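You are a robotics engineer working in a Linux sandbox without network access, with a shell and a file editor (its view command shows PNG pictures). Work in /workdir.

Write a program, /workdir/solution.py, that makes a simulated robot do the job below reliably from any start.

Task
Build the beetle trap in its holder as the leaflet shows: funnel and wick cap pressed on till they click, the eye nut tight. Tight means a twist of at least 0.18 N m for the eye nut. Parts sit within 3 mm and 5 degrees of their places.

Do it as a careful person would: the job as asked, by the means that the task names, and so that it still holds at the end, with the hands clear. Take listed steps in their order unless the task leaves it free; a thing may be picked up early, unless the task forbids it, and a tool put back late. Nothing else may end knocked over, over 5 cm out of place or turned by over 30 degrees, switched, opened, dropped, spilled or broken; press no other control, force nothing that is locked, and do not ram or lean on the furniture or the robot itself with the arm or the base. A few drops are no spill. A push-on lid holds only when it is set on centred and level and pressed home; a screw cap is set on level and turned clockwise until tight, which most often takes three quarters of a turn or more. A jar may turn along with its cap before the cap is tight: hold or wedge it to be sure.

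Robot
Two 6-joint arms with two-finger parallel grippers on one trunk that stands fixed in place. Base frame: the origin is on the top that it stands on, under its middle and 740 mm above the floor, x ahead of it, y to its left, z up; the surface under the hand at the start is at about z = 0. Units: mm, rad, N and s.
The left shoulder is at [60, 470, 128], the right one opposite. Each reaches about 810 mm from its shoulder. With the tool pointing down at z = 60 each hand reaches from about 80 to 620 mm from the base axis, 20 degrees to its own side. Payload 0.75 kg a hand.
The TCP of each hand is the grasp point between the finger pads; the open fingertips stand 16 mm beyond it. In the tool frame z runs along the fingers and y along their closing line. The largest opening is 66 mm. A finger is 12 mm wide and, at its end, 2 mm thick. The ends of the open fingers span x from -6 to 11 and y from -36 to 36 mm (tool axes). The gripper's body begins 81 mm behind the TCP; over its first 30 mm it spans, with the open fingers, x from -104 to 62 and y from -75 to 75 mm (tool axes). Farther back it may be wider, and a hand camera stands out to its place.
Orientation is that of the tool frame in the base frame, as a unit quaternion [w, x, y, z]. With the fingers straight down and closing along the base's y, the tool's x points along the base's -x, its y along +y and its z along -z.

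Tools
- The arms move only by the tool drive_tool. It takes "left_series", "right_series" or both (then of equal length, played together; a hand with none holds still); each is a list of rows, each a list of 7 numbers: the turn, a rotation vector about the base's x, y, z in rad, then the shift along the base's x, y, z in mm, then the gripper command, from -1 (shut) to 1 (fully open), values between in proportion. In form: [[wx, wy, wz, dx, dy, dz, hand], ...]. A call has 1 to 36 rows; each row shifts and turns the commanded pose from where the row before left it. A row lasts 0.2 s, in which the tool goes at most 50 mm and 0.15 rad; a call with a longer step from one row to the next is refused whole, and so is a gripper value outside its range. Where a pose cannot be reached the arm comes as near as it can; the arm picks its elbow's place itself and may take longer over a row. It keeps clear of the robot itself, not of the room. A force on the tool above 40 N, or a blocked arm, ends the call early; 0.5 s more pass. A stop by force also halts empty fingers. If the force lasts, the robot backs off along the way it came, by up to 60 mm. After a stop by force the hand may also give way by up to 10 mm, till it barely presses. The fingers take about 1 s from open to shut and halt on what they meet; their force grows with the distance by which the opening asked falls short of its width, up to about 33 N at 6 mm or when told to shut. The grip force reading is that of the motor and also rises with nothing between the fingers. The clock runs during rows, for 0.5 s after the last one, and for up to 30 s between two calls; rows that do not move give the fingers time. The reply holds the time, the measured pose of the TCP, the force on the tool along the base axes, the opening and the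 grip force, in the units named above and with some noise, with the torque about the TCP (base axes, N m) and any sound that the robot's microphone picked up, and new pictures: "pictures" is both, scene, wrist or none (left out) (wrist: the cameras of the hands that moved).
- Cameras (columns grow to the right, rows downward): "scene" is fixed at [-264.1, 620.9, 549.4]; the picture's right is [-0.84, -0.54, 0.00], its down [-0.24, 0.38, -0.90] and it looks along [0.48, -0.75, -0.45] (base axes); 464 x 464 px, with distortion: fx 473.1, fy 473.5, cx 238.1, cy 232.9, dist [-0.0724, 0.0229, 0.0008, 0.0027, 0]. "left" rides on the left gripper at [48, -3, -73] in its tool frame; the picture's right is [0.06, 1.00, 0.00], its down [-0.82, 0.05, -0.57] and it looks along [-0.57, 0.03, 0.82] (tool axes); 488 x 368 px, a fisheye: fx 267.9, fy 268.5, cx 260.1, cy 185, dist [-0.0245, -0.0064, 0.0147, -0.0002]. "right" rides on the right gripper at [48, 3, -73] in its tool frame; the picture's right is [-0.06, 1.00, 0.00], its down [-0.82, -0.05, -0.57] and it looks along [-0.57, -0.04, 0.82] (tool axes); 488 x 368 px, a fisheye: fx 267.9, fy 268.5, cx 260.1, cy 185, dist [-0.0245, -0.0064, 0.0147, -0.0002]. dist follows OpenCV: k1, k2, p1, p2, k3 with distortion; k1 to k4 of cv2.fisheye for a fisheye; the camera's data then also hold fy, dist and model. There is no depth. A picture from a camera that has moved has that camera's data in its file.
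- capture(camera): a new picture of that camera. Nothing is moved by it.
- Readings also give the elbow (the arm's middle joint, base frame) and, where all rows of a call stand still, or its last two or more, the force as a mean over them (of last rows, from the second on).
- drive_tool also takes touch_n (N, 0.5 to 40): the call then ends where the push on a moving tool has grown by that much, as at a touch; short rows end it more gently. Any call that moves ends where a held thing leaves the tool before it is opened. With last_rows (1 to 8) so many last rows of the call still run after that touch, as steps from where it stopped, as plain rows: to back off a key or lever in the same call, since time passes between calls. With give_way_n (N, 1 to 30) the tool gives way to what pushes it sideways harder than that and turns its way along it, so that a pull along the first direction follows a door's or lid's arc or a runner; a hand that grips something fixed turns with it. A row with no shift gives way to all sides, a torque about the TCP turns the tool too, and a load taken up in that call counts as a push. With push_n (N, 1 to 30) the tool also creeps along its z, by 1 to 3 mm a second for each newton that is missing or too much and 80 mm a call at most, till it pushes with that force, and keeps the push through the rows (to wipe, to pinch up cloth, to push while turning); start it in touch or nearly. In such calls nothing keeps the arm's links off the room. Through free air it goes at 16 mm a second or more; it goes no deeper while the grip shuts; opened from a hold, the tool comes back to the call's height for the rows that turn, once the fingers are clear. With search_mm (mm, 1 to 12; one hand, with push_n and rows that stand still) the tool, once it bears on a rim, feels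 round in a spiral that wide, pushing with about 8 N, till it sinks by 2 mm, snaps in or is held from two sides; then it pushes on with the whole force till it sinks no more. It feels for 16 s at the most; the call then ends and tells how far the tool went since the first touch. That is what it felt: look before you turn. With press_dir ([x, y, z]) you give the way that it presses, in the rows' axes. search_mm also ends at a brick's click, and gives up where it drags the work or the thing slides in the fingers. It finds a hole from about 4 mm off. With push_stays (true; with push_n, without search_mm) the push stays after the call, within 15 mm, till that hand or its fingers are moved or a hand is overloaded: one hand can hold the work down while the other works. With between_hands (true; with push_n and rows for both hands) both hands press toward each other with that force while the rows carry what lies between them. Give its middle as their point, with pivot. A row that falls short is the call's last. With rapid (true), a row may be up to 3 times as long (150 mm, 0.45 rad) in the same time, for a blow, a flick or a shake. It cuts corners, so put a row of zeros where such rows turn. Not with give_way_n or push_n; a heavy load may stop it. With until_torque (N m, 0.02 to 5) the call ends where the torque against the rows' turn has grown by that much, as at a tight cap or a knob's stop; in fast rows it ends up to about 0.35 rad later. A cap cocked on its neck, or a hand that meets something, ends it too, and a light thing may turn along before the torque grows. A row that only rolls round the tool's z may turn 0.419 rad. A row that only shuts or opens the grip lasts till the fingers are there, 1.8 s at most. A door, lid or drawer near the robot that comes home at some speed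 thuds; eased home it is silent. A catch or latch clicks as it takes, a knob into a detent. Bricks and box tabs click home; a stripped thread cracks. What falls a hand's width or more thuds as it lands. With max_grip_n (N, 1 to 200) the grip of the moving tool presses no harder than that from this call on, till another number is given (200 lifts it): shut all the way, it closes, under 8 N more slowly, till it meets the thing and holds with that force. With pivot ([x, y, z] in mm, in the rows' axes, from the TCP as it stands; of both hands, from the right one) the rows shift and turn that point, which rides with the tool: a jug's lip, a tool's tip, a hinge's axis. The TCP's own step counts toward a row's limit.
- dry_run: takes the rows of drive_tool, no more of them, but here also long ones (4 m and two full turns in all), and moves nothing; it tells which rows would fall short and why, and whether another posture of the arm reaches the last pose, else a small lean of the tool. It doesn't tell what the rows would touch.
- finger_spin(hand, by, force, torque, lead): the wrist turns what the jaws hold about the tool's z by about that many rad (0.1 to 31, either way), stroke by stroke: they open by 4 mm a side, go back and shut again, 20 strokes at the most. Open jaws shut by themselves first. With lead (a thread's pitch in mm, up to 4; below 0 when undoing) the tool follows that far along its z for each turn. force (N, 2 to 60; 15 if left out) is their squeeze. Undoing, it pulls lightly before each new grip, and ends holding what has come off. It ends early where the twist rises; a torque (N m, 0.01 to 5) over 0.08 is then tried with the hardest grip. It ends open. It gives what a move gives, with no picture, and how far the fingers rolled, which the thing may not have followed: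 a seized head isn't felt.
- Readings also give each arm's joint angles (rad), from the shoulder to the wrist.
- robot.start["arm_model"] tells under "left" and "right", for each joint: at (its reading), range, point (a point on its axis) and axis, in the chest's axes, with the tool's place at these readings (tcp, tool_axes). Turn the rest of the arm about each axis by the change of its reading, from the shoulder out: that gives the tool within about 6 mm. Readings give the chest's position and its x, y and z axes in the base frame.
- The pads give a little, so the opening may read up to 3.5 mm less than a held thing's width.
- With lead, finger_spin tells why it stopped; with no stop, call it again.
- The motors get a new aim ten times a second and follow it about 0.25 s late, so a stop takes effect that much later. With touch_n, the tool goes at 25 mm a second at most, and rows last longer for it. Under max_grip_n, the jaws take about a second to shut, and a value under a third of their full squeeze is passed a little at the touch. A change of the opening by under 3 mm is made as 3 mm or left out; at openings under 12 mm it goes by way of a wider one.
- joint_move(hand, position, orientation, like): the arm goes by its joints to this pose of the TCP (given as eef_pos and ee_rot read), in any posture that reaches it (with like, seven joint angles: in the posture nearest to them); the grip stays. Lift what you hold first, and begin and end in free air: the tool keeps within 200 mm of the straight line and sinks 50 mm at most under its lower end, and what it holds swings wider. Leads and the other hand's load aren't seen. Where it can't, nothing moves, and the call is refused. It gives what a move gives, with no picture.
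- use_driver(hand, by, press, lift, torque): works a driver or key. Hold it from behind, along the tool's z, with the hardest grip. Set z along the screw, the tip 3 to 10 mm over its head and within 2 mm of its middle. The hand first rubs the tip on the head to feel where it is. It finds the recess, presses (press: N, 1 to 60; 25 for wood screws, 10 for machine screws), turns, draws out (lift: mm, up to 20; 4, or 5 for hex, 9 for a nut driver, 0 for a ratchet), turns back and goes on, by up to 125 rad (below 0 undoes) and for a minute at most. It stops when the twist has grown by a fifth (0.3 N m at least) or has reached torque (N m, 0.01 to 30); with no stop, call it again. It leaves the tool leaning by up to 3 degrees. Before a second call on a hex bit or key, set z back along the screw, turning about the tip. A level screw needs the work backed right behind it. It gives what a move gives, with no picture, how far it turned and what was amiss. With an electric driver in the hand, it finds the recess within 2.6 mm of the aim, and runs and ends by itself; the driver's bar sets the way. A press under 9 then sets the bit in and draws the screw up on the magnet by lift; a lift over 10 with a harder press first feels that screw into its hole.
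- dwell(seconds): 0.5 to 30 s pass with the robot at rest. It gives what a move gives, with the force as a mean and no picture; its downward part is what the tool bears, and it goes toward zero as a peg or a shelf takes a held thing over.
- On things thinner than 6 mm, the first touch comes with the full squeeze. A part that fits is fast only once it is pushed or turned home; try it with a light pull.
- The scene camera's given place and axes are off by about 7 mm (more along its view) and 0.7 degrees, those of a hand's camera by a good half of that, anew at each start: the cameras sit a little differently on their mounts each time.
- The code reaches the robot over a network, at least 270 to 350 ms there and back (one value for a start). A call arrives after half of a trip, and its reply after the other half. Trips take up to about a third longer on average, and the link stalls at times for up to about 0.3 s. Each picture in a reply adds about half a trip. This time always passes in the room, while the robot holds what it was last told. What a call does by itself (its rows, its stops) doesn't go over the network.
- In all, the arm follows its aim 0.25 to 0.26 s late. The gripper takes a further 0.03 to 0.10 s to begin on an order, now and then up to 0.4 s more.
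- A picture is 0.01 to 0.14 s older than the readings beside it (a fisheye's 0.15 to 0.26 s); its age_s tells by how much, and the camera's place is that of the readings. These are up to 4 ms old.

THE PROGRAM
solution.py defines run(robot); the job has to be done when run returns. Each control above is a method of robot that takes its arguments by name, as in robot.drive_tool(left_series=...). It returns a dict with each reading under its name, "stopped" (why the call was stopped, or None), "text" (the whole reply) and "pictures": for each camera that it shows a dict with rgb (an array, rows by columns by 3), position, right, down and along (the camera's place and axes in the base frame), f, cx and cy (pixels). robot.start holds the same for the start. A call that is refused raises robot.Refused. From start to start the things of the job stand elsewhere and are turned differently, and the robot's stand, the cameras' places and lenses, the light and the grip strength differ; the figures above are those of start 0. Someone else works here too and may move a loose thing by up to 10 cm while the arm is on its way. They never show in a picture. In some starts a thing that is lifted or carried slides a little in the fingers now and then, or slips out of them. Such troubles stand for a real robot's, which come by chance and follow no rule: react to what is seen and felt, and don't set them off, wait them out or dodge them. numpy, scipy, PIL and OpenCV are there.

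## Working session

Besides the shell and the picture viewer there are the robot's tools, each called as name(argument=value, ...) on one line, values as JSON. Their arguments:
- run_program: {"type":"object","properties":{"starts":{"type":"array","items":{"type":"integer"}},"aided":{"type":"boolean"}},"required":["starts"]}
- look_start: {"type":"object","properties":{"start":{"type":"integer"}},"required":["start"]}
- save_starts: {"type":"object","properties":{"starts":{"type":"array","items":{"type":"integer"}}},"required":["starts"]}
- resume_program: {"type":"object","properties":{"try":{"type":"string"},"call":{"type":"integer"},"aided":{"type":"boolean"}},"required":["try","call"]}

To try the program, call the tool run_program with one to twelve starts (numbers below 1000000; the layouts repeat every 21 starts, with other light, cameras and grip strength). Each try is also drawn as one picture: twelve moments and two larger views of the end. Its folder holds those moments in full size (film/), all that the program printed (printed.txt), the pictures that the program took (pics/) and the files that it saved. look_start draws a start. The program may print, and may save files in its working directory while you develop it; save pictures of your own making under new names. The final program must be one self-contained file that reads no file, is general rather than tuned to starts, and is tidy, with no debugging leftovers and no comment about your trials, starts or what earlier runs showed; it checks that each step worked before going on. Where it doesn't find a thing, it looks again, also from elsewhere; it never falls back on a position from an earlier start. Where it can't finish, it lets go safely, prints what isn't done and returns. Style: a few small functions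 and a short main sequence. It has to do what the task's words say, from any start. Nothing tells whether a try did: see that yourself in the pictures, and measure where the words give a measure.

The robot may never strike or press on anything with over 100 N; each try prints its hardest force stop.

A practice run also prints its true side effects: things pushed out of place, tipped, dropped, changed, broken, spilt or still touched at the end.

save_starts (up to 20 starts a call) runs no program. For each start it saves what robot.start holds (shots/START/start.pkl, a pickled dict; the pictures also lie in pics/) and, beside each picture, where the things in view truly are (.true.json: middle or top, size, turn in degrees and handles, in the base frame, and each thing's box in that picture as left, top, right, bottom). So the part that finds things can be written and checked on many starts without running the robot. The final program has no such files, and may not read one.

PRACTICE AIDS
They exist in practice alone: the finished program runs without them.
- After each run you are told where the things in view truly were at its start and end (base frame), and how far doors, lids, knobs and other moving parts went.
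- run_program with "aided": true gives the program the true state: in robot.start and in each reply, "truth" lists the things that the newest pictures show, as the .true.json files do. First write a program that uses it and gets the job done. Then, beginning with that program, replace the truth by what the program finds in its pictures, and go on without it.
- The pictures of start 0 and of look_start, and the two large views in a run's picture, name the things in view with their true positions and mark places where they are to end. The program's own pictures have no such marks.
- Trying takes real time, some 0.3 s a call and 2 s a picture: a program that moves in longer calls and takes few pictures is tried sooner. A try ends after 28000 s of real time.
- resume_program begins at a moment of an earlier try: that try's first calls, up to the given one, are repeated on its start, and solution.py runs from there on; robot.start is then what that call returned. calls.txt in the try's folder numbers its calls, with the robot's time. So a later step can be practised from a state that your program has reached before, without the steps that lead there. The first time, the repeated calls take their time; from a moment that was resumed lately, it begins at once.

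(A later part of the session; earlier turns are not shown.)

```bash
cd /workdir && cat src/30_kinematics.py src/40_arm.py
```

```text
# ---------------------------------------------------------------- the arms' geometry

UPPER_ARM, FOREARM, HAND = np.array([59.5, 0., 300.]), 300., 200.
LOWEST = np.array([-2.95, -1.7, .3, -2.95, .2, -2.95])
HIGHEST = np.array([2.95, 1.18, 3.05, 2.95, 2.13, 2.95])
FLANGE = about(Y_AXIS, 90)


def links(shoulder, q):
    """Poses of the upper arm, the forearm, the wrist and the tool."""
    upper = shift(*shoulder) @ turn([0, 0, q[0]]) @ turn([0, q[1], 0])
    fore = upper @ shift(*UPPER_ARM) @ turn([0, q[2] - np.pi / 2, 0])
    wrist = fore @ shift(FOREARM) @ turn([q[3], 0, 0]) @ turn([0, q[4], 0])
    return upper, fore, wrist, wrist @ turn([q[5], 0, 0]) @ shift(HAND) @ FLANGE


def joints_for(shoulder, tool):
    """Elbow-up joint angles for a tool pose; the arm is stretched towards it if it is too far."""
    w = tool[:3, 3] - HAND * tool[:3, 2] - shoulder
    a, d = np.linalg.norm(UPPER_ARM), np.linalg.norm(w)
    heading, rise = np.arctan2(w[1], w[0]), np.arctan2(w[2], np.hypot(w[0], w[1]))
    up = rise + np.arccos(np.clip((a * a + d * d - FOREARM ** 2) / (2 * a * d), -1, 1))
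    out = rise - np.arccos(np.clip((FOREARM ** 2 + d * d - a * a) / (2 * FOREARM * d), -1, 1))
    lean = np.arctan2(UPPER_ARM[2], UPPER_ARM[0]) - up
    M = turn([0, out, 0]) @ turn([0, 0, -heading]) @ tool @ FLANGE.T
    return np.array([heading, lean, np.pi / 2 - lean - out, np.arctan2(M[1, 0], -M[2, 0]),
                     np.arccos(np.clip(M[0, 0], -1, 1)), np.arctan2(M[0, 1], M[0, 2])])


def read_pose(reply, side):
    T = shift(*reply[side + "_eef_pos"])
    T[:3, :3] = Rotation.from_quat(np.roll(reply[side + "_ee_rot"], -1)).as_matrix()
    return T


def camera_pose(picture):
    return frame(picture["right"], picture["along"], picture["position"])


# ---------------------------------------------------------------- an arm and its camera

# Likely errors of the readings: joints, camera shift and turn, base shift and tilt, link lengths.
ERROR_SIZES = np.r_[np.array([.7, .5, .5, 2, 2, 2]) * DEG, [4.] * 3, [.25 * DEG] * 3,
                    [2.] * 3, [.3 * DEG] * 2, [1.] * 3]
FRICTION = np.array([0, .007, .007, 0, .003, 0])
FRICTION_PER_MM, SAG_PER_MM = 2e-5, 4.2e-5
STIFFNESS = np.array([130, 275, 400, 38, 80, 10]) * 1e3
OPEN = 66.


class Trouble(Exception):
    """A step did not go as it should."""


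class Arm:
    """Its poses are true ones, as far as `errors` accounts for the faults of the readings."""

    def __init__(self, robot, side, things):
        self.robot, self.side, self.things, self.other = robot, side, things, None
        self.shoulder = np.array([60., 470. if side == "left" else -470., 128.])
        self.errors, self.heading, self.wood = np.zeros(len(ERROR_SIZES)), np.zeros(6), np.zeros(2)
        self.fingers, self.load, self.hold, self.clicked = 1., None, None, False
        self.note(robot.start)
        self.goal, self.aim = self.joints, self.joints + self.lead(self.joints)
        picture = robot.start["pictures"][side]
        self.lens = Lens(picture)
        self.mount = inv(self.read) @ camera_pose(picture)

    def note(self, reply):
        self.reply, self.read = reply, read_pose(reply, self.side)
        self.width = reply[self.side + "_grip_width"]
        self.clicked |= bool(re.search("heard:.*(snap|click)", reply["text"]))
        if self.load:
            self.load.pose = self.pose @ self.hold

    def carry(self, part, hold=None):
        """From now on the part (or nothing) moves with the tool; hold is its pose in the tool's axes."""
        self.load, self.hold = part, hold
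        if part:
            part.pose = self.pose @ hold

    def tool_at(self, q, errors=None):
        e = self.errors if errors is None else errors
        upper, fore, _, tool = links(np.zeros(3), q + e[:6])
        tool[:3, 3] += upper[:3, 0] * e[17] + upper[:3, 2] * e[18] + fore[:3, 0] * e[19]
        return nudge(shift(*self.shoulder), np.r_[e[12:17], 0]) @ tool

    def camera_in_tool(self, errors=None):
        return nudge(self.mount, (self.errors if errors is None else errors)[6:12])

    def joints_at(self, pose):
        """The joint readings at which the tool truly has this pose."""
        q = joints_for(self.shoulder, pose) - self.errors[:6]
        plain = links(self.shoulder, q + self.errors[:6])[3]
        return joints_for(self.shoulder, plain @ inv(self.tool_at(q)) @ pose) - self.errors[:6]

    @property
    def joints(self):
        return joints_for(self.shoulder, self.read)

    @property
    def pose(self):
        return self.tool_at(self.joints)

    def body(self, q=None):
        q = self.joints if q is None else q
        (upper, fore, *_), tool = links(self.shoulder, q + self.errors[:6]), self.tool_at(q)
        return [Thing("upper arm", UPPER_LINK, pose=upper), Thing("forearm", FORE_LINK, pose=fore),
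                Thing("palm", PALM, pose=tool), *fingers_at(tool, self.width)]

    def lead(self, q):
        """How far beyond q the soft joints have to aim, against weight and friction."""
        reach = np.hypot(*links(np.zeros(3), q)[2][:2, 3])
        lead = self.heading * FRICTION
        lead[1] += reach * (self.heading[1] * FRICTION_PER_MM - SAG_PER_MM)
        return lead

    def rows_through(self, path, moving, afresh):
        rows, extra = [], self.aim - self.goal - self.lead(self.goal)
        for q in path:
            self.heading = np.clip(self.heading + moving * (q - self.goal) / .003, -1, 1)
            extra *= np.exp(-afresh * effort(self.goal, q) / 150)
            self.goal, before, self.aim = q, self.aim, q + self.lead(q) + extra
            step = gap(links(self.shoulder, before)[3], links(self.shoulder, self.aim)[3])
            parts = int(max(np.linalg.norm(step[:3]) / 48, np.linalg.norm(step[3:]) / .145)) + 1
            rows += [np.roll(step / parts, 3)] * parts
        return rows

    def play(self, path, rest=1, moving=True, afresh=False, **options):
        """Drive through the joint angles of the path, a row for each; tells if it got to the end.

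        afresh lets the corrections that earlier moves have added to the aim fade on the way.
        """
        rows = self.rows_through(path, moving, afresh) + [np.zeros(6)] * rest
        for k in range(0, len(rows), 36):
            series = [[*map(float, row), self.fingers] for row in rows[k:k + 36]]
            self.note(self.robot.drive_tool(**{self.side + "_series": series}, **options))
            if self.reply["stopped"]:
                self.goal = self.aim = self.joints
                return False
        return True

    def line(self, start, end, stride=20.):
        """Joint angles along a straight line, slower at both ends."""
        step = gap(start, end)
        count = int(1.5 * max(np.linalg.norm(step[:3]), 300 * np.linalg.norm(step[3:])) / stride) + 1
        shares = (1 - np.cos(np.linspace(0, np.pi, count + 1)[1:])) / 2
        return [self.joints_at(nudge(start, step * s)) for s in shares]

    def glide(self, pose, stride=12., **options):
        """Go straight on from where the tool was last sent, even if something has held it back."""
        return self.play(self.line(self.tool_at(self.goal), pose, stride), **options)

    def move(self, pose, stride=12., **options):
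        """Go straight on through free air, making up for what the last move fell short."""
        self.goal = self.joints
        return self.glide(pose, stride, **options)

    def push(self, pose, force, point):
        """Aim beyond the pose by as much as the joints give under this force at this point."""
        q, local = self.joints_at(pose), carry(inv(pose), point)
        levers = [(carry(self.tool_at(q + d), local) - carry(self.tool_at(q), local)) * 1e4 for d in np.eye(6) * 1e-4]
        return self.play(np.linspace(self.goal, q + levers @ force / STIFFNESS, 7)[1:], rest=3)

    def relax(self):
        """Take back what the aim lies beyond the place where the tool is held up."""
        self.play(np.linspace(self.goal, self.joints, 4)[1:], moving=False)

    def set_fingers(self, width, **options):
        self.fingers = float(np.clip(2 * width / OPEN - 1, -1, 1))
        self.play([], rest=8, **options)

    def look(self):
        return View(self, self.robot.capture(camera=self.side)["pictures"][self.side], self.other.body())


def swing(start, end, stride=30.):
    """Joint angles on the straight way between two postures."""
    count = int(max(effort(start, end) / stride, abs(end - start).max() / .11)) + 1
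    return [start + (end - start) * k / count for k in range(1, count + 1)]


def effort(start, end):
    """About how far the hand travels between two postures."""
    return np.linalg.norm((end - start) * [500, 500, 400, 180, 220, 140])


def fingers_at(tool, width):
    return [Thing("finger", shape, pose=tool @ shift(y=way * width / 2)) for shape, way in zip(FINGERS, (1, -1))]


@functools.lru_cache(32)
def finger_mask(arm, width):
    mask = np.zeros(arm.lens.size, np.uint8)
    for finger in fingers_at(inv(arm.camera_in_tool()), width):
        uv = arm.lens.pixels(carry(finger.pose, finger.shape.points))
        for low, high in itertools.pairwise(level[4] for level in FINGER_LEVELS):
            band = abs(finger.shape.points[:, 2] - (low + high) / 2) < (high - low) / 2 + .1
            cv2.fillConvexPoly(mask, cv2.convexHull(uv[band].astype(np.int32)), 1)
    return cv2.dilate(mask | arm.lens.blind, np.ones((9, 9), np.uint8)) > 0


class Viewpoint:
    """Where a hand's camera is at these joint angles, and what of its picture is free."""

    def __init__(self, arm, joints, width, hands=()):
        self.arm, self.lens, self.joints, self.hands = arm, arm.lens, joints, hands
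        self.pose = self.pose_for(arm.errors)
        self.masked = finger_mask(arm, round(width))

    def pose_for(self, errors):
        return self.arm.tool_at(self.joints, errors) @ self.arm.camera_in_tool(errors)

    def pixels(self, points):
        return self.lens.pixels(carry(inv(self.pose), points))

    def shows(self, uv):
        height, width = self.masked.shape
        x, y = np.clip(uv[..., 0], 0, width - 1).astype(int), np.clip(uv[..., 1], 0, height - 1).astype(int)
        return (x > 3) & (y > 3) & (x < width - 4) & (y < height - 4) & ~self.masked[y, x]


class View(Viewpoint):
    """A picture from a hand's camera."""

    def __init__(self, arm, picture, hands=()):
        super().__init__(arm, joints_for(arm.shoulder, camera_pose(picture) @ inv(arm.mount)), arm.width, hands)
        self.rgb, self.colours = picture["rgb"], {}
        smooth = cv2.GaussianBlur(self.rgb.astype(np.float32), (0, 0), .6)
        self.tones = np.sqrt(smooth + 10)
        self.log = np.log(smooth + 8)
        self.chroma = self.log[..., [0, 2]] - self.log[..., 1:2]

    def likeness(self, colour):
        """How much each pixel looks like the colour, judged against the wood."""
        if not self.colours:
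            r, b = np.moveaxis(self.chroma - self.arm.wood, 2, 0).astype(np.float32)
            red = ramp(r + 1.5 * b, .42, .62) * ramp(r, .1, .3)
            lit = ramp(self.log[..., 1] - np.median(self.log[~self.masked][::7, 1]), -1.2, -.8)
            self.colours = dict(red=red, brown=ramp(r + b, .08, .2) * ramp(r, .08, .18) * (1 - red),
                                amber=ramp(-b, .1, .28) * ramp(r + b, .2, .05),
                                pale=ramp(b - r, .13, .27) * ramp(r, .1, 0) * lit)
        return self.colours[colour]
```

```bash
cd /workdir && cat src/45_calibration.py src/50_fitting.py src/55_search.py
```

```text
# ---------------------------------------------------------------- calibration on the table's grain

def table_grid(step):
    x, y = np.meshgrid(np.arange(-70, 620, step), np.arange(-700, 640, step))
    return np.dstack([x, y, 0 * x]).astype(np.float32)


def learn_looks(arm, views):
    """Find the wood's colour in this camera, and mask the fingers: they are dark in every view."""
    bright = np.percentile([v.rgb.max(2) for v in views], 70, axis=0)
    fingers = (bright < .62 * np.median(bright[:100, 100:])).astype(np.uint8)
    fingers = cv2.dilate(fingers, np.ones((9, 9), np.uint8)) > 0
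    arm.wood = np.median(np.concatenate([v.chroma[~fingers] for v in views if v.pose[2, 2] < -.9]), 0)
    for view in views:
        view.masked = fingers


def grain_map(view, grid):
    """The wood grain as seen from straight above, and where this view shows it."""
    wood = (abs(view.chroma - view.arm.wood - [.02, -.03]) < [.11, .15]).all(2) & ~view.masked
    wood = cv2.morphologyEx(wood.astype(np.uint8), cv2.MORPH_CLOSE, np.ones((3, 3), np.uint8))
    wood = cv2.erode(wood, np.ones((5, 5), np.uint8), borderValue=0)
    uv = view.pixels(grid).astype(np.float32)
    near = ((grid - view.pose[:3, 3]) ** 2).sum(2) < 700 * view.pose[2, 3]
    shown = (cv2.remap(wood, uv, None, cv2.INTER_NEAREST) * near).astype(np.float32)
    grey = cv2.remap(view.log[..., :2].mean(2), uv, None, cv2.INTER_LINEAR) * shown
    fine, coarse = (cv2.GaussianBlur(grey, (0, 0), s) / (cv2.GaussianBlur(shown, (0, 0), s) + 1e-6)
                    for s in (.8, 3.5))
    return np.clip(fine - coarse, -.04, .04) * shown, shown


def match_patch(patch, window):
    """Offset of a patch from the middle of a window and that offset's weights, or None."""
    score = cv2.matchTemplate(window, patch, cv2.TM_CCOEFF_NORMED)
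    _, best, _, (x, y) = cv2.minMaxLoc(score)
    if best < .45 or min(x, y) < 1 or max(x, y) > len(score) - 2:
        return None
    s = score[y - 1:y + 2, x - 1:x + 2].astype(float)
    twist = (s[0, 2] + s[2, 0] - s[2, 2] - s[0, 0]) / 4
    peak = np.array([[2 * best - s[1, 2] - s[1, 0], twist], [twist, 2 * best - s[2, 1] - s[0, 1]]])
    if np.linalg.eigvalsh(peak)[0] < .005:
        return None
    offset = np.linalg.solve(peak, [s[1, 2] - s[1, 0], s[2, 1] - s[0, 1]]) / 2 + [x, y] - len(score) // 2
    return offset, np.linalg.cholesky(peak * 10 / (1.02 - best)).T


def grain_ties(views, step, reach, half=18):
    """Spots of the table seen in two views: the views' numbers, both rays, and weights."""
    grid, pad, ties = table_grid(step), half + reach, []
    maps, shown = zip(*(grain_map(view, grid) for view in views))
    full = [cv2.blur(s, (2 * half + 1,) * 2)[pad:-pad:half + 4, pad:-pad:half + 4] > .7 for s in shown]
    for i, j in itertools.combinations(range(len(views)), 2):
        for a, b in np.argwhere(full[i] & full[j]) * (half + 4) + pad:
            match = match_patch(maps[i][a - half:a + half + 1, b - half:b + half + 1],
                                maps[j][a - pad:a + pad + 1, b - pad:b + pad + 1])
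            if match:
                rays = [carry(inv(views[i].pose), grid[a, b]),
                        carry(inv(views[j].pose), grid[a, b] + [*match[0] * step, 0])]
                ties.append(((i, j), rays, match[1] / step))
    return [np.array(column) for column in zip(*ties)]


def tie_misfit(views, pairs, rays, weights):
    """How far apart the rays of each tie meet the table, and how that changes with the views' poses."""
    poses = np.array([view.pose for view in views])[pairs]
    d = np.einsum("nkij,nkj->nki", poses[..., :3, :3], rays)
    d *= (-poses[..., 2, 3] / d[..., 2])[..., None]
    spots = poses[..., :2, 3] + d[..., :2]
    along = np.concatenate([np.broadcast_to(np.eye(2), (len(d), 2, 2, 2)), -d[..., :2, None] / d[..., 2:, None]], 3)
    slopes = weights[:, None] @ np.concatenate([along, np.cross(d[:, :, None], along)], 3)
    J, n = np.zeros((len(d), 2, len(views), 6)), np.arange(len(d))
    J[n, :, pairs[:, 0]], J[n, :, pairs[:, 1]] = slopes[:, 0], -slopes[:, 1]
    return np.einsum("nij,nj->ni", weights, spots[:, 0] - spots[:, 1]), J.reshape(2 * len(d), -1)


def apply_errors(arms, views, errors):
    """Hand out the arms' and the views' errors; returns how the views' poses change with them."""
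    n = len(ERROR_SIZES)
    slopes = np.eye(6 * len(views), len(errors), 2 * n).reshape(len(views), 6, -1)
    for k, view in enumerate(views):
        own = slice(n * arms.index(view.arm), n * arms.index(view.arm) + n)
        view.arm.errors = errors[own]
        pose = view.pose_for(errors[own])
        view.pose = nudge(pose, errors[2 * n + 6 * k:][:6])
        slopes[k, :, own] = np.array([gap(pose, view.pose_for(errors[own] + d)) for d in np.eye(n) * 1e-4]).T * 1e4
    return slopes.reshape(6 * len(views), -1)


def calibrate(arms, views):
    """Find the errors of the readings that make all views of the table's grain agree."""
    for arm in arms:
        learn_looks(arm, [view for view in views if view.arm is arm])
    sizes = np.r_[ERROR_SIZES, ERROR_SIZES, np.tile([.2] * 3 + [.001] * 3, len(views))]
    x = np.zeros(len(sizes))
    for step, reach, widths in ((2.5, 22, [20, 15, 10, 7, 5, 4, 3, 2, 2]), (2, 8, [5, 4, 3, 2, 1.5, 1.5]),
                                (1.25, 4, [2, 1.5, 1, 1, 1])):
        ties = grain_ties(views, step, reach)
        for width in widths:
            B = apply_errors(arms, views, x * sizes) * sizes
            misfit, J = tie_misfit(views, *ties)
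            weighted = J.T * np.repeat(.5 / (1 + (misfit ** 2).sum(1) / width ** 2) ** 2, 2)
            x -= np.linalg.solve(B.T @ (weighted @ J) @ B + np.eye(len(x)), B.T @ (weighted @ misfit.ravel()) + x)
        apply_errors(arms, views, x * sizes)
    if np.median(np.linalg.norm(misfit, axis=1)) > 1.5:
        raise Trouble("the views of the table do not agree")


# ---------------------------------------------------------------- fitting shapes to pictures

class Thing:
    def __init__(self, name, shape, colour=None, pose=None):
        self.name, self.shape, self.colour, self.pose, self.joined = name, shape, colour, pose, False

    @property
    def middle(self):
        return carry(self.pose, self.shape.middle)

    def hides(self, eye, points):
        local = inv(self.pose)
        return self.shape.hides(carry(local, eye), carry(local, points))


def sample(image, uv):
    return cv2.remap(image, uv.astype(np.float32), None, cv2.INTER_LINEAR, borderMode=cv2.BORDER_REPLICATE)


def seen_edges(view, thing, others):
    """The thing's edge samples in plain sight: points, pixels, outward normals there, and shares."""
    eye, shape, R = view.pose[:3, 3], thing.shape, thing.pose[:3, :3]
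    k = shape.outline(carry(inv(thing.pose), eye))
    points = carry(thing.pose, shape.points[k])
    free = view.shows(view.pixels(points)) & (np.linalg.norm(points - eye, axis=1) > 45)
    for other in others:
        if other is not thing and free.any():
            free[free] = ~other.hides(eye, points[free])
    k, points = k[free], points[free]
    uv = view.pixels(points)
    normals = unit(view.pixels(points + .1 * shape.tangents[k] @ R.T) - uv)[:, ::-1] * [1, -1]
    outward = view.pixels(points + .1 * shape.sides[k].sum(1) @ R.T) - uv
    return points, uv, normals * np.where((normals * outward).sum(1) < 0, -1, 1)[:, None], shape.share[k]


def find_edges(view, colour, uv, normals, reach):
    """Offset of the likeliest edge along each normal, and how clear it is."""
    s = np.arange(-reach - 1, reach + 1.1, .5)
    across = uv[:, None] + normals[:, None] * s[:, None]
    along = (normals[:, ::-1] * [1, -1])[:, None]
    profile = sum(sample(view.tones, across + along * a) for a in (-1, 0, 1)) / 3
    slope = np.linalg.norm(profile[:, 2:] - profile[:, :-2], axis=2)
    before, here, after = slope[:, :-2], slope[:, 1:-1], slope[:, 2:]
    inside = sample(view.likeness(colour), across[:, 2:-2] - 1.7 * normals[:, None])
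    clear = np.clip((here - .12) / .45, 0, 1) * (here >= before) * (here >= after) * (.25 + .75 * inside)
    best = np.arange(len(uv)), (clear * np.exp(-1.4 * (s[2:-2] / reach) ** 2)).argmax(1)
    fine = .25 * (before - after)[best] / np.minimum((before + after - 2 * here)[best], -1e-6)
    return s[2:-2][best[1]] + np.clip(fine, -.5, .5), clear[best]


class Slack:
    """How far things and views may be off together: mm along and degrees about the axes of a pose."""

    def __init__(self, members, axes, shifts, turns):
        self.members, self.axes = members, axes
        self.sizes = np.r_[np.broadcast_to(shifts, 3), np.broadcast_to(turns, 3) * DEG]

    def slopes(self, points, directions):
        """How far the points go along the directions for each of the six ways to be off."""
        R = self.axes[:3, :3]
        return np.c_[directions @ R, np.cross(points - self.axes[:3, 3], directions) @ R] * self.sizes

    def apply(self, step):
        for member in self.members:
            member.pose = self.axes @ nudge(shift(), step * self.sizes) @ inv(self.axes) @ member.pose


def loose(things, across, up, tilt, yaw):
    return Slack(things, shift(*things[0].middle), (across, across, up), (tilt, tilt, yaw))


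def things_in(slacks):
    return list(dict.fromkeys(m for slack in slacks for m in slack.members if isinstance(m, Thing)))


def edges_of(view, slacks, others):
    """For each thing that has slack: its edges in the view, and how they shift as the slack is used."""
    things = things_in(slacks)
    for thing in things:
        points, uv, normals, share = seen_edges(view, thing, dict.fromkeys([*things, *others, *view.hands]))
        if len(points):
            g = np.array([((view.pixels(points + .01 * d) - uv) * normals).sum(1) * 100 for d in np.eye(3)]).T
            J = [((thing in s.members) - (view in s.members)) * s.slopes(points, g) for s in slacks]
            yield thing, uv, normals, share, np.hstack(J)


def refine(slacks, views, others=(), reaches=(6, 5, 4, 3, 2, 2), view_slack=(.4, .1)):
    """Move things till their edges lie on the pictures' edges; returns the share that does, for each."""
    things, homes = things_in(slacks), [view.pose for view in views]
    slacks = slacks + [Slack([view], view.pose, *view_slack) for view in views]
    used = np.zeros(6 * len(slacks))
    for reach in reaches:
        blocks, support = [], {thing: np.array([0., 5.]) for thing in things}
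        for view in views:
            for thing, uv, normals, share, J in edges_of(view, slacks, others):
                offsets, clear = find_edges(view, thing.colour, uv, normals, reach)
                blocks.append((offsets, clear * share, J))
                support[thing] += (clear * share) @ np.exp(-offsets ** 2 / 1.5), share.sum()
        if not blocks:
            break
        offsets, weights, J = (np.concatenate(column) for column in zip(*blocks))
        step = np.zeros(len(used))
        for width in np.array([1, .7, .5, .35, .3]) * reach:
            weighted = J.T * (weights / (1 + ((offsets - J @ step) / width) ** 2) ** 2)
            step = np.linalg.solve(weighted @ J + np.eye(len(used)), weighted @ offsets - used)
        used += step
        for slack, own in zip(slacks, step.reshape(-1, 6)):
            slack.apply(own)
    for view, home in zip(views, homes):
        view.fitted, view.pose = view.pose, home
    return {thing: found / sought for thing, (found, sought) in support.items()}


def fit(slacks, views, others, tries=4, enough=.62, view_slack=(1.2, .25)):
    """The best of several refinements that set out from different guesses."""
    members = [*things_in(slacks), *views]
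    homes, best = [member.pose for member in members], None
    for attempt in range(tries):
        for slack in slacks:
            if attempt and not any(view in slack.members for view in views):
                slack.apply(RANDOM.normal(size=6) * min(.4 + .2 * attempt, 1.5))
        support = refine(slacks, views, others, (12, 9, 7, 5, 4, 3, 2, 2), view_slack)
        if not best or sum(support.values()) > sum(best[0].values()) + .02:
            best = support, {thing: thing.pose for thing in support}
        for member, home in zip(members, homes):
            member.pose = home
        if min(list(best[0].values())[:2]) > enough:
            break
    for thing, pose in best[1].items():
        thing.pose = pose
    return best[0]


# ---------------------------------------------------------------- searching for things

TABLE = np.array([[-60., -700.], [720., 450.]])


def resting(shape, tilt=0., spin=0., floor=0.):
    """The shape's pose when it rests, so tilted, with its middle over the origin."""
    T = about(X_AXIS, tilt) @ about(Z_AXIS, spin) @ shift(*-shape.middle)
    return shift(z=floor - carry(T, shape.points)[:, 2].min()) @ T


def colour_maps(views, colour, others):
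    """For each view: the colour's likeness and a weight, nil where other things are in the way."""
    maps = []
    for view in views:
        free = (~view.masked).astype(np.uint8)
        for other in [*others, *view.hands]:
            points = carry(inv(view.pose) @ other.pose, other.shape.cloud)
            if points[:, 2].min() > 5:
                cv2.fillConvexPoly(free, cv2.convexHull(view.lens.pixels(points).astype(np.int32)), 0)
        maps.append((view, np.dstack([view.likeness(colour) * free, free]).astype(np.float32)))
    return maps


def occupancy(maps, points):
    """In what share of the views each point shows in the colour."""
    sums = np.zeros((*points.shape[:2], 2), np.float32)
    for view, image in maps:
        local = carry(inv(view.pose), points).astype(np.float32)
        weight = np.minimum(1, (350 ** 2 / (local ** 2).sum(2)) ** 2)
        sums += cv2.remap(image, view.lens.pixels(local).astype(np.float32), None, cv2.INTER_LINEAR) * weight[..., None]
    return sums[..., 0] / (sums[..., 1] + .15)


def outline_scores(maps, shape, rest, places):
    """How well the colour fills the shape, and no more than it, at each place (x, y, yaw)."""
    core, halo = carry(rest, shape.core), carry(rest, shape.halo)
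    local = np.r_[core, halo[halo[:, 2] > 0]]
    flat = (local[:, 0] + 1j * local[:, 1]) * np.exp(1j * places[:, 2:]) + places[:, :1] + 1j * places[:, 1:2]
    filled = occupancy(maps, np.dstack([flat.real, flat.imag, local[:, 2] + 0 * flat.real]))
    return filled[:, :len(core)].mean(1) - (filled[:, len(core):] ** 2).mean(1)


def likely_places(maps, shape, rest, area, step, count=2000):
    """Places (x, y, yaw) drawn where a patch of the colour stands out."""
    cells = np.dstack(np.meshgrid(*[np.arange(low, high, step) for low, high in area.T]))
    heights = np.percentile(carry(rest, shape.core)[:, 2], [20, 60])
    filled = np.mean([occupancy(maps, np.dstack([cells, 0 * cells[..., 0] + z])) for z in heights], 0)
    patch, around = (cv2.GaussianBlur(filled, (0, 0), s * shape.radius / step, borderType=cv2.BORDER_CONSTANT)
                     for s in (.3, 1.5))
    odds = np.maximum(patch - around, 1e-3).ravel().astype(float) ** 3
    return np.c_[RANDOM.choice(cells.reshape(-1, 2), count, p=odds / odds.sum()), RANDOM.uniform(0, 2 * np.pi, count)]


def likely_poses(maps, shape, rest, area, count=3):
    """The best few poses, well apart, for a shape that rests so within the area; with their scores."""
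    step = np.clip(shape.radius / 4, 4, 25)
    places = likely_places(maps, shape, rest, area, step)
    scores, found = outline_scores(maps, shape, rest, places), []
    while len(found) < count and len(places) and scores.max() > max([.08] + [.4 * f[0] for f in found]):
        near = np.linalg.norm(places[:, :2] - places[scores.argmax(), :2], axis=1) < .4 * shape.radius + 8
        best = places[near][np.argsort(-scores[near])[:8]]
        for across, yaw in ((1, .5), (.8, .3), (.5, .2), (.3, .15), (.1, 3), (.2, .1), (.1, .05)):
            tries = np.r_[best, np.repeat(best, 14, 0)]
            tries[len(best):] += RANDOM.normal(size=(14 * len(best), 3)) * [across * step, across * step, yaw]
            tried = outline_scores(maps, shape, rest, tries)
            best = tries[np.argsort(-tried)[:8]]
        found.append((tried.max(), shift(*best[0, :2]) @ turn([0, 0, best[0, 2]]) @ rest))
        places, scores = places[~near], scores[~near]
    return found


def facing(views, point, count=8):
    """The nearest of the views that show the point."""
    views = [view for view in views if view.shows(view.pixels(point))]
    return sorted(views, key=lambda view: np.linalg.norm(view.pose[:3, 3] - point))[:count]


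def search(thing, rests, views, others, area):
    """The thing's likeliest pose within the area, and a merit for it, up to 1."""
    maps, best = colour_maps(views, thing.colour, others), (0., None)
    tries = sorted((f for rest in rests for f in likely_poses(maps, thing.shape, rest, area)), key=lambda f: -f[0])
    for score, pose in tries[:5]:
        if score > .55 * tries[0][0]:
            trial = Thing(thing.name, thing.shape, thing.colour, pose)
            support = refine([loose([trial], 6, .5, .5, 10)], facing(views, trial.middle), others)[trial]
            best = max(best, (np.sqrt(score * support), trial.pose), key=lambda b: b[0])
    return best
```

```bash
cd /workdir && cat src/60_planning.py src/65_kit.py src/70_finding.py
```

```text
# ---------------------------------------------------------------- reach and clearance

LONGEST = 596.
DOWN = about(Y_AXIS, 180)
PARKED = np.array([0, -40, 115, 0, 95, 0]) * DEG


class NoWay(Trouble):
    """No free way was found, and nothing has moved."""


def ease(arm, q):
    """How far (mm, roughly) a posture is from the arm's limits; below zero it is beyond them."""
    span = np.linalg.norm(links(np.zeros(3), q)[2][:3, 3])
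    return min(LONGEST - span, 150 * (q - LOWEST).min(), 150 * (HIGHEST - q).min(), 150 * (2.2 - abs(q[3])))


@functools.lru_cache(64)
def hand_points(width):
    """Points on the hand, each with the room that it wants beyond the fingers' own."""
    fingers = [carry(finger.pose, finger.shape.cloud) for finger in fingers_at(np.eye(4), width)]
    points = np.concatenate([PALM.cloud, *fingers])
    return points, 5 * ramp(points[:, 2], -20, -100)


class Space:
    """What an arm has to keep clear of."""

    def __init__(self, arm, without=(), alone=False, extra=()):
        self.arm = arm
        things = [t for t in arm.things if t.pose is not None and t not in without and t is not arm.load]
        things += [*extra, *([] if alone else arm.other.body())]
        self.tree = cKDTree(np.concatenate([carry(t.pose, t.shape.cloud) for t in things]))

    def around(self, points, spare=0.):
        distance = self.tree.query(points, distance_upper_bound=32)[0]
        return min(20., (np.minimum(distance, points[:, 2] + 2) - spare).min())

    def clearance(self, q, width, load=None):
        """The least room (mm, 20 at most) around the arm, its hand and the points of its load."""
        upper, fore = links(self.arm.shoulder, q + self.arm.errors[:6])[:2]
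        tool, (hand, spare) = self.arm.tool_at(q), hand_points(round(width))
        own = carry(inv(fore) @ tool, PALM.cloud[PALM.cloud[:, 2] > -141])
        rooms = [self.around(carry(tool, hand), spare),
                 self.around(np.r_[carry(upper, UPPER_LINK.cloud), carry(fore, FORE_LINK.cloud)], 10.),
                 np.linalg.norm(own - np.clip(own * X_AXIS, 0, 260), axis=1).min() - 30]
        return min(rooms + ([] if load is None else [self.around(carry(tool, load))]))

    def room(self, stops):
        """The least of ease and clearance over several poses of the tool, each with its opening."""
        postures = [self.arm.joints_at(pose) for pose, _ in stops]
        room = min(ease(self.arm, q) + 3 for q in postures)
        if any(effort(a, b) > 600 for a, b in itertools.pairwise(postures)):
            return -1.
        for q, (_, width) in zip(postures, stops):
            if room > 0:
                room = min(room, self.clearance(q, width))
        return room


def find_way(arm, end):
    """Postures that lead to the end, clear of everything."""
    space, start, width = Space(arm), arm.joints, max(arm.width, (arm.fingers + 1) * OPEN / 2)
    load = arm.load and carry(arm.hold, arm.load.shape.cloud[::2])
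    ends = [(q, space.clearance(q, width, load)) for q in (start, end)]
    tilt = max(tilt_of(arm.tool_at(q) @ arm.hold) for q in (start, end)) if arm.load else 0

    def passable(a, b):
        postures = swing(a, b, 18.)
        for q in (postures[k] for k in RANDOM.permutation(len(postures))):
            if space.clearance(q, width, load) < min(16, *(c - 1.5 + .06 * effort(q, e) for e, c in ends)):
                return False
            if arm.load and arm.load.shape is VIAL and tilt_of(arm.tool_at(q) @ arm.hold) > tilt + 20:
                return False
        return True

    if passable(start, end):
        return [end]
    trees = [[start]], [[end]]
    for attempt in range(500):
        middle = start + (end - start) * RANDOM.uniform() + [0, -.15, -.05, 0, 0, 0]
        via = middle + RANDOM.normal(size=6) * min(.1 + attempt / 150, .7)
        if ease(arm, via) < 0 or space.clearance(via, width, load) < 18:
            continue
        reached = []
        for tree in trees:
            nearest = sorted(tree, key=lambda way: effort(way[0], way[-1]) + 1.5 * effort(way[-1], via))[:2]
            reached.append(next((way + [via] for way in nearest if passable(way[-1], via)), None))
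            tree += [reached[-1]] if reached[-1] else []
        if all(reached):
            return reached[0][1:] + reached[1][-2::-1]
    raise NoWay(f"the {arm.side} arm finds no free way")


def travel(arm, end):
    arm.goal = arm.joints
    stops = [arm.joints, *find_way(arm, end)]
    path = [q for a, b in itertools.pairwise(stops) for q in swing(a, b, 22. if arm.load else 32.) + [b]]
    if not arm.play(path, afresh=True):
        raise Trouble(f"the {arm.side} arm was stopped on its way")


def park(arm):
    if effort(arm.joints, PARKED) > 60:
        travel(arm, PARKED)


# ---------------------------------------------------------------- choosing where to look from

def viewpoints(arm, target, distances, avoid=(), rises=(5, 25, 45, 70)):
    """Places around the target from which the arm can look at it, with the fingers open."""
    space, camera = Space(arm, extra=avoid), shift(*-arm.camera_in_tool()[:3, 3])
    hands, now = arm.other.body(), arm.joints
    for rise, distance in itertools.product(rises, distances):
        for heading in np.arange(RANDOM.uniform(0, 15), 360, 15 / np.cos(rise * DEG)):
            way = carry(about(Z_AXIS, heading) @ about(Y_AXIS, -rise), X_AXIS)
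            tools = [frame(Z_AXIS, -way, target + way * distance) @ about(Z_AXIS, roll) @ about(Y_AXIS, 20) @ camera
                     for roll in range(0, 360, 45)]
            postures = [q for q in (joints_for(arm.shoulder, tool) - arm.errors[:6] for tool in tools)
                        if ease(arm, q) > 12]
            postures = sorted(postures, key=lambda q: effort(now, q) + 150 * abs(q[3]))[:4]
            q = next((q for q in postures if space.clearance(q, OPEN) > 16), None)
            if q is not None:
                yield Viewpoint(arm, q, OPEN, hands)


def worth(view, slacks, others):
    """How much the view would tell about each way to be off: its information matrix."""
    unsure = slacks + [Slack([view], view.pose, 1.2, .25)]
    total = np.eye(6 * len(unsure)) + sum(J.T * share * .1 @ J for *_, share, J in edges_of(view, unsure, others))
    return np.linalg.inv(np.linalg.inv(total)[:-6, :-6]) - np.eye(6 * len(slacks))


def observe(arm, target, slacks, others, count, taken=(), avoid=(), distances=(130, 190)):
    """Pictures from where they best tell how the first thing with slack lies to the second, or to the table."""
    part, base = (things_in(slacks) + [None])[:2]
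    points = np.repeat(carry(part.pose, part.shape.core), 3, 0)
    directions = np.tile(np.eye(3), (len(part.shape.core), 1))
    G = np.hstack([((part in s.members) - (base in s.members)) * s.slopes(points, directions) for s in slacks])
    told = np.eye(6 * len(slacks)) + sum(worth(view, slacks, others) for view in taken)
    offers = {place: worth(place, slacks, others) for place in viewpoints(arm, target, distances, avoid)}
    views = []
    while offers and len(views) < count:
        now = arm.joints
        place = min(offers, key=lambda p: np.log(np.trace(np.linalg.solve(told + offers[p], G.T @ G)))
                    + effort(now, p.joints) / 3000 + sum(200 / (50 + effort(v.joints, p.joints)) / 4 for v in views))
        offer = offers.pop(place)
        with contextlib.suppress(NoWay):
            views.append(look_from(arm, place.joints))
            told += offer
    return views


def look_from(arm, posture):
    arm.fingers = 1.
    travel(arm, posture)
    return arm.look()


# ---------------------------------------------------------------- the kit

Grip = collections.namedtuple("Grip", "pose width cost")


def pinches(point, width, yaws, leans, depth=4., cost=0.):
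    """Grips in a part's axes: the pads meet at the point, and the hand leans by so many degrees."""
    return [Grip(shift(*point) @ about(Z_AXIS, yaw) @ DOWN @ about(Y_AXIS, lean) @ shift(-3, 0, -depth), width, cost)
            for yaw in yaws for lean in leans]


def opening(grip):
    return min(OPEN, grip.width + 18)


def reachable(shape, grips):
    """Those of the grips that the open hand gets to without touching the shape."""
    tree = cKDTree(shape.cloud)
    return [grip for grip in grips if all(
        tree.query(carry(grip.pose @ shift(z=back), hand_points(opening(grip))[0]), distance_upper_bound=3)[0].min() > 2
        for back in (0, -15, -30))]


class Part(Thing):
    """rests: how it may lie about, the usual ways first; stands: how it may be set down; sure: merit that proves a find."""

    def __init__(self, name, shape, colour, grips, rests, stands=None, sure=.42, squeeze=200, spare_grips=()):
        super().__init__(name, shape, colour)
        self.grips, self.rests, self.stands = reachable(shape, grips), rests, stands or rests[:1]
        self.sure, self.squeeze, self.spare_grips = sure, squeeze, spare_grips
        self.round = shape in (VIAL, CAP, NUT, ROOF)


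def make_parts():
    square, round_, steep = range(0, 360, 90), range(0, 360, 20), range(-30, 31, 10)
    fin_grips = [grip for x, z in ((-18, 112), (2, 112), (23, 112), (18, 88), (-15, 70), (2, 62), (18, 52))
                 for grip in pinches((x, 0, z), 3., (0, 180), range(-95, 96, 10), 0.)]
    fin_spares = [grip for x, z, lean in ((-16, 20, 180), (14, 60, 95), (-14, 60, -95), (0, 108, 0))
                  for grip in pinches((x, 0, z), 3., (0,), (lean,), 0.) + pinches((x, 0, z), 3., (180,), (-lean,), 0.)]
    return [
        Part("roof", ROOF, "red", pinches((0, 0, 20), 32., round_, steep, 11.), [resting(ROOF)]),
        *[Part(f"fin {k}", FIN, "red", fin_grips, [resting(FIN, floor=8)], spare_grips=fin_spares) for k in (1, 2, 3, 4)],
        Part("funnel", FUNNEL, "red", pinches((0, 0, 125), 20.6, square, range(-90, 91, 15), 0.),
             [resting(FUNNEL), resting(FUNNEL, 54)]),
        Part("jar", JAR, "pale", pinches((0, 0, 58), 54., square, range(-60, 61, 15)), [resting(JAR)], squeeze=20),
        Part("strainer", STRAINER, "pale", pinches((0, 0, 51), 9.4, range(0, 360, 30), range(-40, 41, 10), 6.),
             [resting(STRAINER)], sure=.45),
        Part("cap", CAP, "pale", pinches((0, 0, 8.5), 22., round_, steep, 11.), [resting(CAP)], sure=.62),
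        Part("nut", NUT, "pale", pinches((0, 0, 9.5), 20., (0, 180), range(-20, 21, 5), 9.)
             + pinches((0, 0, 9.5), 20., (90, 270), [*range(-130, -39, 5), *range(40, 131, 5)], 9.),
             [resting(NUT, 104), resting(NUT)], sure=.52),
        Part("vial", VIAL, "amber", pinches((0, 0, 46), 26., round_, range(-45, 46, 15), 8.),
             [resting(VIAL), resting(VIAL, floor=8)], sure=.33)]


def fixtures():
    return [Thing("mast foot", MAST_FOOT, pose=shift()), Thing("mast", MAST, pose=shift()),
            Thing("left foot", ARM_FOOT, pose=shift(60, 470)), Thing("right foot", ARM_FOOT, pose=shift(60, -470))]


def named(things, name):
    return next(thing for thing in things if thing.name == name)


def known(things, but=None):
    return [thing for thing in things if thing.pose is not None and thing is not but]


# ---------------------------------------------------------------- finding things

SURVEY = {
    "left": [(-25, -25, 110, -35, 95, -35), (-25, -15, 105, -35, 65, -120), (-45, 10, 75, -35, 80, -150),
             (-35, 10, 70, -40, 120, -100), (-55, 20, 50, -25, 115, -60), (-105, -20, 110, 40, 105, -75),
             (-105, -40, 120, 35, 75, 145), (-70, 10, 70, 35, 85, 80), (-65, 25, 40, 20, 110, 110),
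             (-55, 20, 55, 35, 115, 140), (30, -45, 120, -30, 85, 85)],
    "right": [(85, -40, 115, -40, 95, -110), (85, -20, 105, -30, 105, -90), (70, 10, 75, -30, 75, -125),
              (55, 15, 55, -30, 120, -115), (25, -20, 110, -40, 85, -75), (-10, 0, 75, -20, 110, -120),
              (-30, -30, 115, 40, 95, 65), (-30, 10, 65, 20, 105, 145), (-40, -45, 125, 15, 60, 145),
              (30, 25, 45, 35, 110, 130), (55, 25, 45, 35, 100, 85), (80, -30, 115, -35, 100, 95),
              (65, -40, 115, 35, 85, 50), (60, -15, 100, 30, 105, 35)]}


def first_survey(arms):
    """Pictures of the whole table, from high above all that stands on it."""
    for arm in arms:
        arm.glide(shift(z=max(0., 275 - arm.pose[2, 3])) @ arm.pose)
    views = []
    arms[1].play(swing(arms[1].goal, PARKED))
    for arm in arms:
        for posture in SURVEY[arm.side]:
            arm.play(swing(arm.goal, np.array(posture) * DEG), rest=2)
            views.append(arm.look())
    return views


def find(thing, rests, views, things, sure, area=TABLE):
    """Search the views for the thing; its pose is None unless it is found beyond doubt."""
    for _ in range(3):
        merit, pose = search(thing, rests, views, known(things, thing), area)
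        if merit > sure + .08:
            break
    DBG("find", thing.name, merit, pose is not None and pose[:3, 3])
    thing.pose = pose if merit > sure else None
    return thing.pose is not None


def find_rack(views, things):
    """The fins show where the rack is, and the rack which way they point."""
    tops, rack = Thing("fin tops", FIN_TOPS, "red"), named(things, "rack")
    if not find(tops, [resting(FIN_TOPS, floor=44)], views, things, .36):
        return
    views = facing(views, tops.middle)
    ways = [Thing("rack", RACK, "brown", tops.pose @ about(Z_AXIS, angle)) for angle in (0, 180)]
    way = np.argmax([refine([loose([way], .5, .1, .1, .3)], views, [tops], (3, 2))[way] for way in ways])
    rack.pose = tops.pose @ about(Z_AXIS, 180 * way)
    for k, y in enumerate(SLOTS, 1):
        named(things, f"fin {k}").pose = rack.pose @ shift(0, y, 8)


def find_all(views, things):
    """Big things first, so that they are not taken for small ones."""
    for name in ("roof", "rack", "funnel", "holder", "leaflet", "jar", "strainer", "cap", "nut", "vial"):
        thing = named(things, name)
        if name == "rack":
            find_rack(views, things)
        elif isinstance(thing, Part):
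            find(thing, thing.rests, views, things, thing.sure)
        else:
            find(thing, [resting(thing.shape)], views, things, .45)
```

```bash
cd /workdir && cat src/75_handling.py
```

```text
# ---------------------------------------------------------------- planning a part's way to its seat
# A way is the list of a part's poses from free air to where it is left.

APPROACH = 70.
Move = collections.namedtuple("Move", "arm grip way")


def down_to(pose):
    return [shift(z=50) @ pose, pose]


def slant(tool):
    return np.arccos(np.clip(-tool[2, 2], -1, 1)) / DEG


@functools.cache
def hand_tree(width):
    return cKDTree(hand_points(width)[0])


def hands_meet(giver, taker):
    """Whether two hands are in each other's way as one takes a part over from the other."""
    tree = hand_tree(opening(giver))
    poses = [shift(z=a) @ inv(giver.pose) @ taker.pose @ shift(z=-b) for a, b in ((0, 0), (0, 35), (35, 0))]
    return any(tree.query(carry(pose, tree.data), distance_upper_bound=12)[0].min() < 12 for pose in poses)


class Planner:
    """Chooses arms and grips that move a part with the most room to spare."""

    def __init__(self, arms, part):
        self.arms, self.part, self.rooms = arms, part, {}
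        self.spaces = {arm: Space(arm, [part], alone=True) for arm in arms}

    def room(self, arm, grip, way):
        """Room for a hand that holds the part along the way, and comes or goes at its end."""
        key = arm, id(grip), np.array(way).tobytes()
        if key not in self.rooms:
            held = [(pose @ grip.pose, grip.width) for pose in way]
            free = [(held[-1][0] @ shift(z=-back), opening(grip)) for back in (0, APPROACH / 2, APPROACH)]
            self.rooms[key] = self.spaces[arm].room(held + free) if slant(held[-1][0]) < 110 else -1.
        return self.rooms[key]

    def moves(self, start, ways):
        """Feasible moves with their costs and merits, the cheapest first; start or ways may be None."""
        options = []
        for arm, grip, way in itertools.product(self.arms, self.part.grips, ways or [None]):
            legs = ([] if way is None else [way]) + ([] if start is None else [down_to(start)])
            cost = grip.cost + sum(slant(leg[-1] @ grip.pose) for leg in legs) / 40 + (arm.side == "left")
            options.append((cost, legs, Move(arm, grip, way)))
        for cost, legs, move in sorted(options, key=lambda option: option[0]):
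            if all(self.room(move.arm, move.grip, leg) > 1.5 for leg in legs):
                yield cost, min(7., *(self.room(move.arm, move.grip, leg) for leg in legs)) - cost, move

    def best(self, start, ways):
        best = -np.inf, None
        for cost, merit, move in self.moves(start, ways):
            if 7 - cost <= best[0]:
                break
            best = max(best, (merit, move), key=lambda b: b[0])
        return best[1]

    def free_places(self):
        for _ in range(150):
            stand = self.part.stands[RANDOM.integers(len(self.part.stands))]
            pose = shift(*RANDOM.uniform([130, -400], [480, 120])) @ about(Z_AXIS, RANDOM.uniform(0, 360)) @ stand
            if self.spaces[self.arms[0]].tree.query(carry(pose, self.part.shape.cloud))[0].min() > 35:
                yield pose

    def over_table(self, ways):
        """The first of the moves that lead to one of the ways by setting the part down in between."""
        for _ in range(2):
            places = (pose for pose in self.free_places() if next(self.moves(pose, ways), None))
            ways = [down_to(pose) for pose in itertools.islice(places, 12)]
            move = ways and self.best(self.part.pose, ways)
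            if move or not ways:
                return move

    def meeting(self, giver, taker):
        """A pose in the air where one hand can take the part from the other, or None."""
        if hands_meet(giver.grip, taker.grip):
            return None
        a, b = giver.grip.pose[:3, 2], taker.grip.pose[:3, 2]
        own, across = inv(frame(a - b, a + b, self.part.shape.middle)), taker.arm.shoulder - giver.arm.shoulder
        poses = [frame(unit(across) + RANDOM.normal(size=3) * .3, [.3, 0, -1] + RANDOM.normal(size=3) * .4,
                       RANDOM.uniform([200, -100, 170], [420, 150, 330])) @ own for _ in range(150)]
        eases = [min(ease(move.arm, joints_for(move.arm.shoulder, pose @ move.grip.pose)) for move in (giver, taker))
                 for pose in poses]
        for k in np.argsort(eases)[::-1][:25]:
            load = carry(poses[k], self.part.shape.cloud)
            if eases[k] > 25 and self.spaces[giver.arm].around(load) > 19 and all(
                    self.room(move.arm, move.grip, [poses[k]]) > 14 for move in (giver, taker)):
                return poses[k]

    def chain(self, giver, takers, handovers):
        """Moves from the giver to one of the takers with so many handovers in the air, or None."""
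        spares = [Move(giver.arm.other, grip, None) for grip in self.part.spare_grips if takers]
        for taker in takers if handovers == 1 else spares:
            pose = self.meeting(giver, taker)
            rest = pose is not None and ([taker] if handovers == 1 else self.chain(taker, takers, handovers - 1))
            if rest:
                return [giver._replace(way=[pose]), *rest]

    def relay(self, ways):
        """Moves from hand to hand, the last along one of the ways; or None."""
        givers, takers = ([move for *_, move in sorted(self.moves(*ends), key=lambda m: -m[1])]
                          for ends in ((self.part.pose, None), (None, ways)))
        for handovers, tries in ((1, [takers[:8], takers[8:]]), (2, [takers[:8]]), (3, [takers[:8]])):
            for some, giver in itertools.product(tries, givers if handovers == 1 else givers[:10]):
                moves = self.chain(giver, [t for t in some if (t.arm is giver.arm) == (handovers == 2)], handovers)
                if moves:
                    return moves


# ---------------------------------------------------------------- taking things and setting them down

def holds(arm, width):
    return max(width - 5, .6) < arm.width < width + 2.5


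def recheck(arm, part):
    """Look if the part is still where it was thought to be, and correct its pose."""
    view, before, rack = arm.look(), part.pose, named(arm.things, "rack")
    if part is arm.other.load:
        slacks = [Slack([part], arm.other.pose, (1.5, .3, 1.5), .5), loose([part], 2, 2, .5, .5)]
    elif part.shape is FIN and tilt_of(part.pose) < 10:
        racked = [thing for thing in known(arm.things, part) if thing.shape is FIN and thing.pose[2, 3] < 20]
        slacks = [loose([part], .7, .3, .3, .3), loose([part, rack, *racked], 3, 1, .4, 1.5)]
    else:
        slacks = [loose([part], 4, .7, .7, 6)]
    support = fit(slacks, [view], known(arm.things), view_slack=(.2, .05))[part]
    DBG("recheck", part.name, support, gap(before, part.pose))
    SHOW([view], things_in(slacks), "recheck", known(arm.things))
    if support < .3:
        part.pose = before
        raise Trouble(f"the {part.name} is not where it was")


def grasp(arm, part, grip):
    arm.set_fingers(OPEN)
    travel(arm, arm.joints_at(part.pose @ grip.pose @ shift(z=-APPROACH)))
    recheck(arm, part)
    arm.set_fingers(opening(grip))
    for back in (25, 8, 0):
        if not arm.move(part.pose @ grip.pose @ shift(z=-back)):
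            raise Trouble(f"the hand met something near the {part.name}")
    DBG("take", gap(part.pose @ grip.pose, arm.pose))
    arm.set_fingers(0., max_grip_n=part.squeeze)
    DBG("grip", part.name, arm.width, grip.width, arm.reply[arm.side + "_gripper_force"])
    if not holds(arm, grip.width):
        raise Trouble(f"the hand missed the {part.name}")
    slip = gap(shift(), inv(arm.pose) @ part.pose @ grip.pose) * [1, 0, 1, 0, 1, 0]
    arm.carry(part, nudge(shift(), slip) @ inv(grip.pose))


def take(arm, part, grip):
    park(arm.other)
    grasp(arm, part, grip)
    arm.glide(shift(z=50) @ arm.pose)


def take_over(arm, grip, pose):
    giver, part = arm.other, arm.other.load
    travel(giver, giver.joints_at(pose @ inv(giver.hold)))
    grasp(arm, part, grip)
    let_go(giver)
    giver.move(giver.pose @ shift(z=-35))


def let_go(arm):
    """Open the fingers a little and draw them back."""
    arm.set_fingers(arm.width + 12)
    arm.carry(None)
    arm.move(arm.pose @ shift(z=-30))


def set_down(arm, pose):
    part, tool = arm.load, pose @ inv(arm.hold)
    travel(arm, arm.joints_at(shift(z=50) @ tool))
    for height in (15, 5):
        arm.move(shift(z=height) @ tool)
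    arm.glide(shift(z=-1.5) @ tool, 3.)
    DBG("set down", gap(tool, arm.pose))
    let_go(arm)
    part.pose = pose


def fetch(arms, part, ways):
    """Get the part into a hand that can bring it along one of the ways; returns that move."""
    for _ in range(3):
        planner = Planner(arms, part)
        move = planner.best(part.pose, ways)
        moves = [move] if move else part.spare_grips and planner.relay(ways)
        if moves:
            DBG("moves", part.name, *[(m.arm.side, round(slant(m.way[-1] @ m.grip.pose))) for m in moves])
            take(moves[0].arm, part, moves[0].grip)
            for giver, taker in itertools.pairwise(moves):
                take_over(taker.arm, taker.grip, giver.way[-1])
            return moves[-1]
        move = planner.over_table(ways)
        if not move:
            break
        DBG("over table", part.name, move.arm.side)
        take(move.arm, part, move.grip)
        set_down(move.arm, move.way[-1])
    raise Trouble(f"no hand can bring the {part.name} to its place")
```

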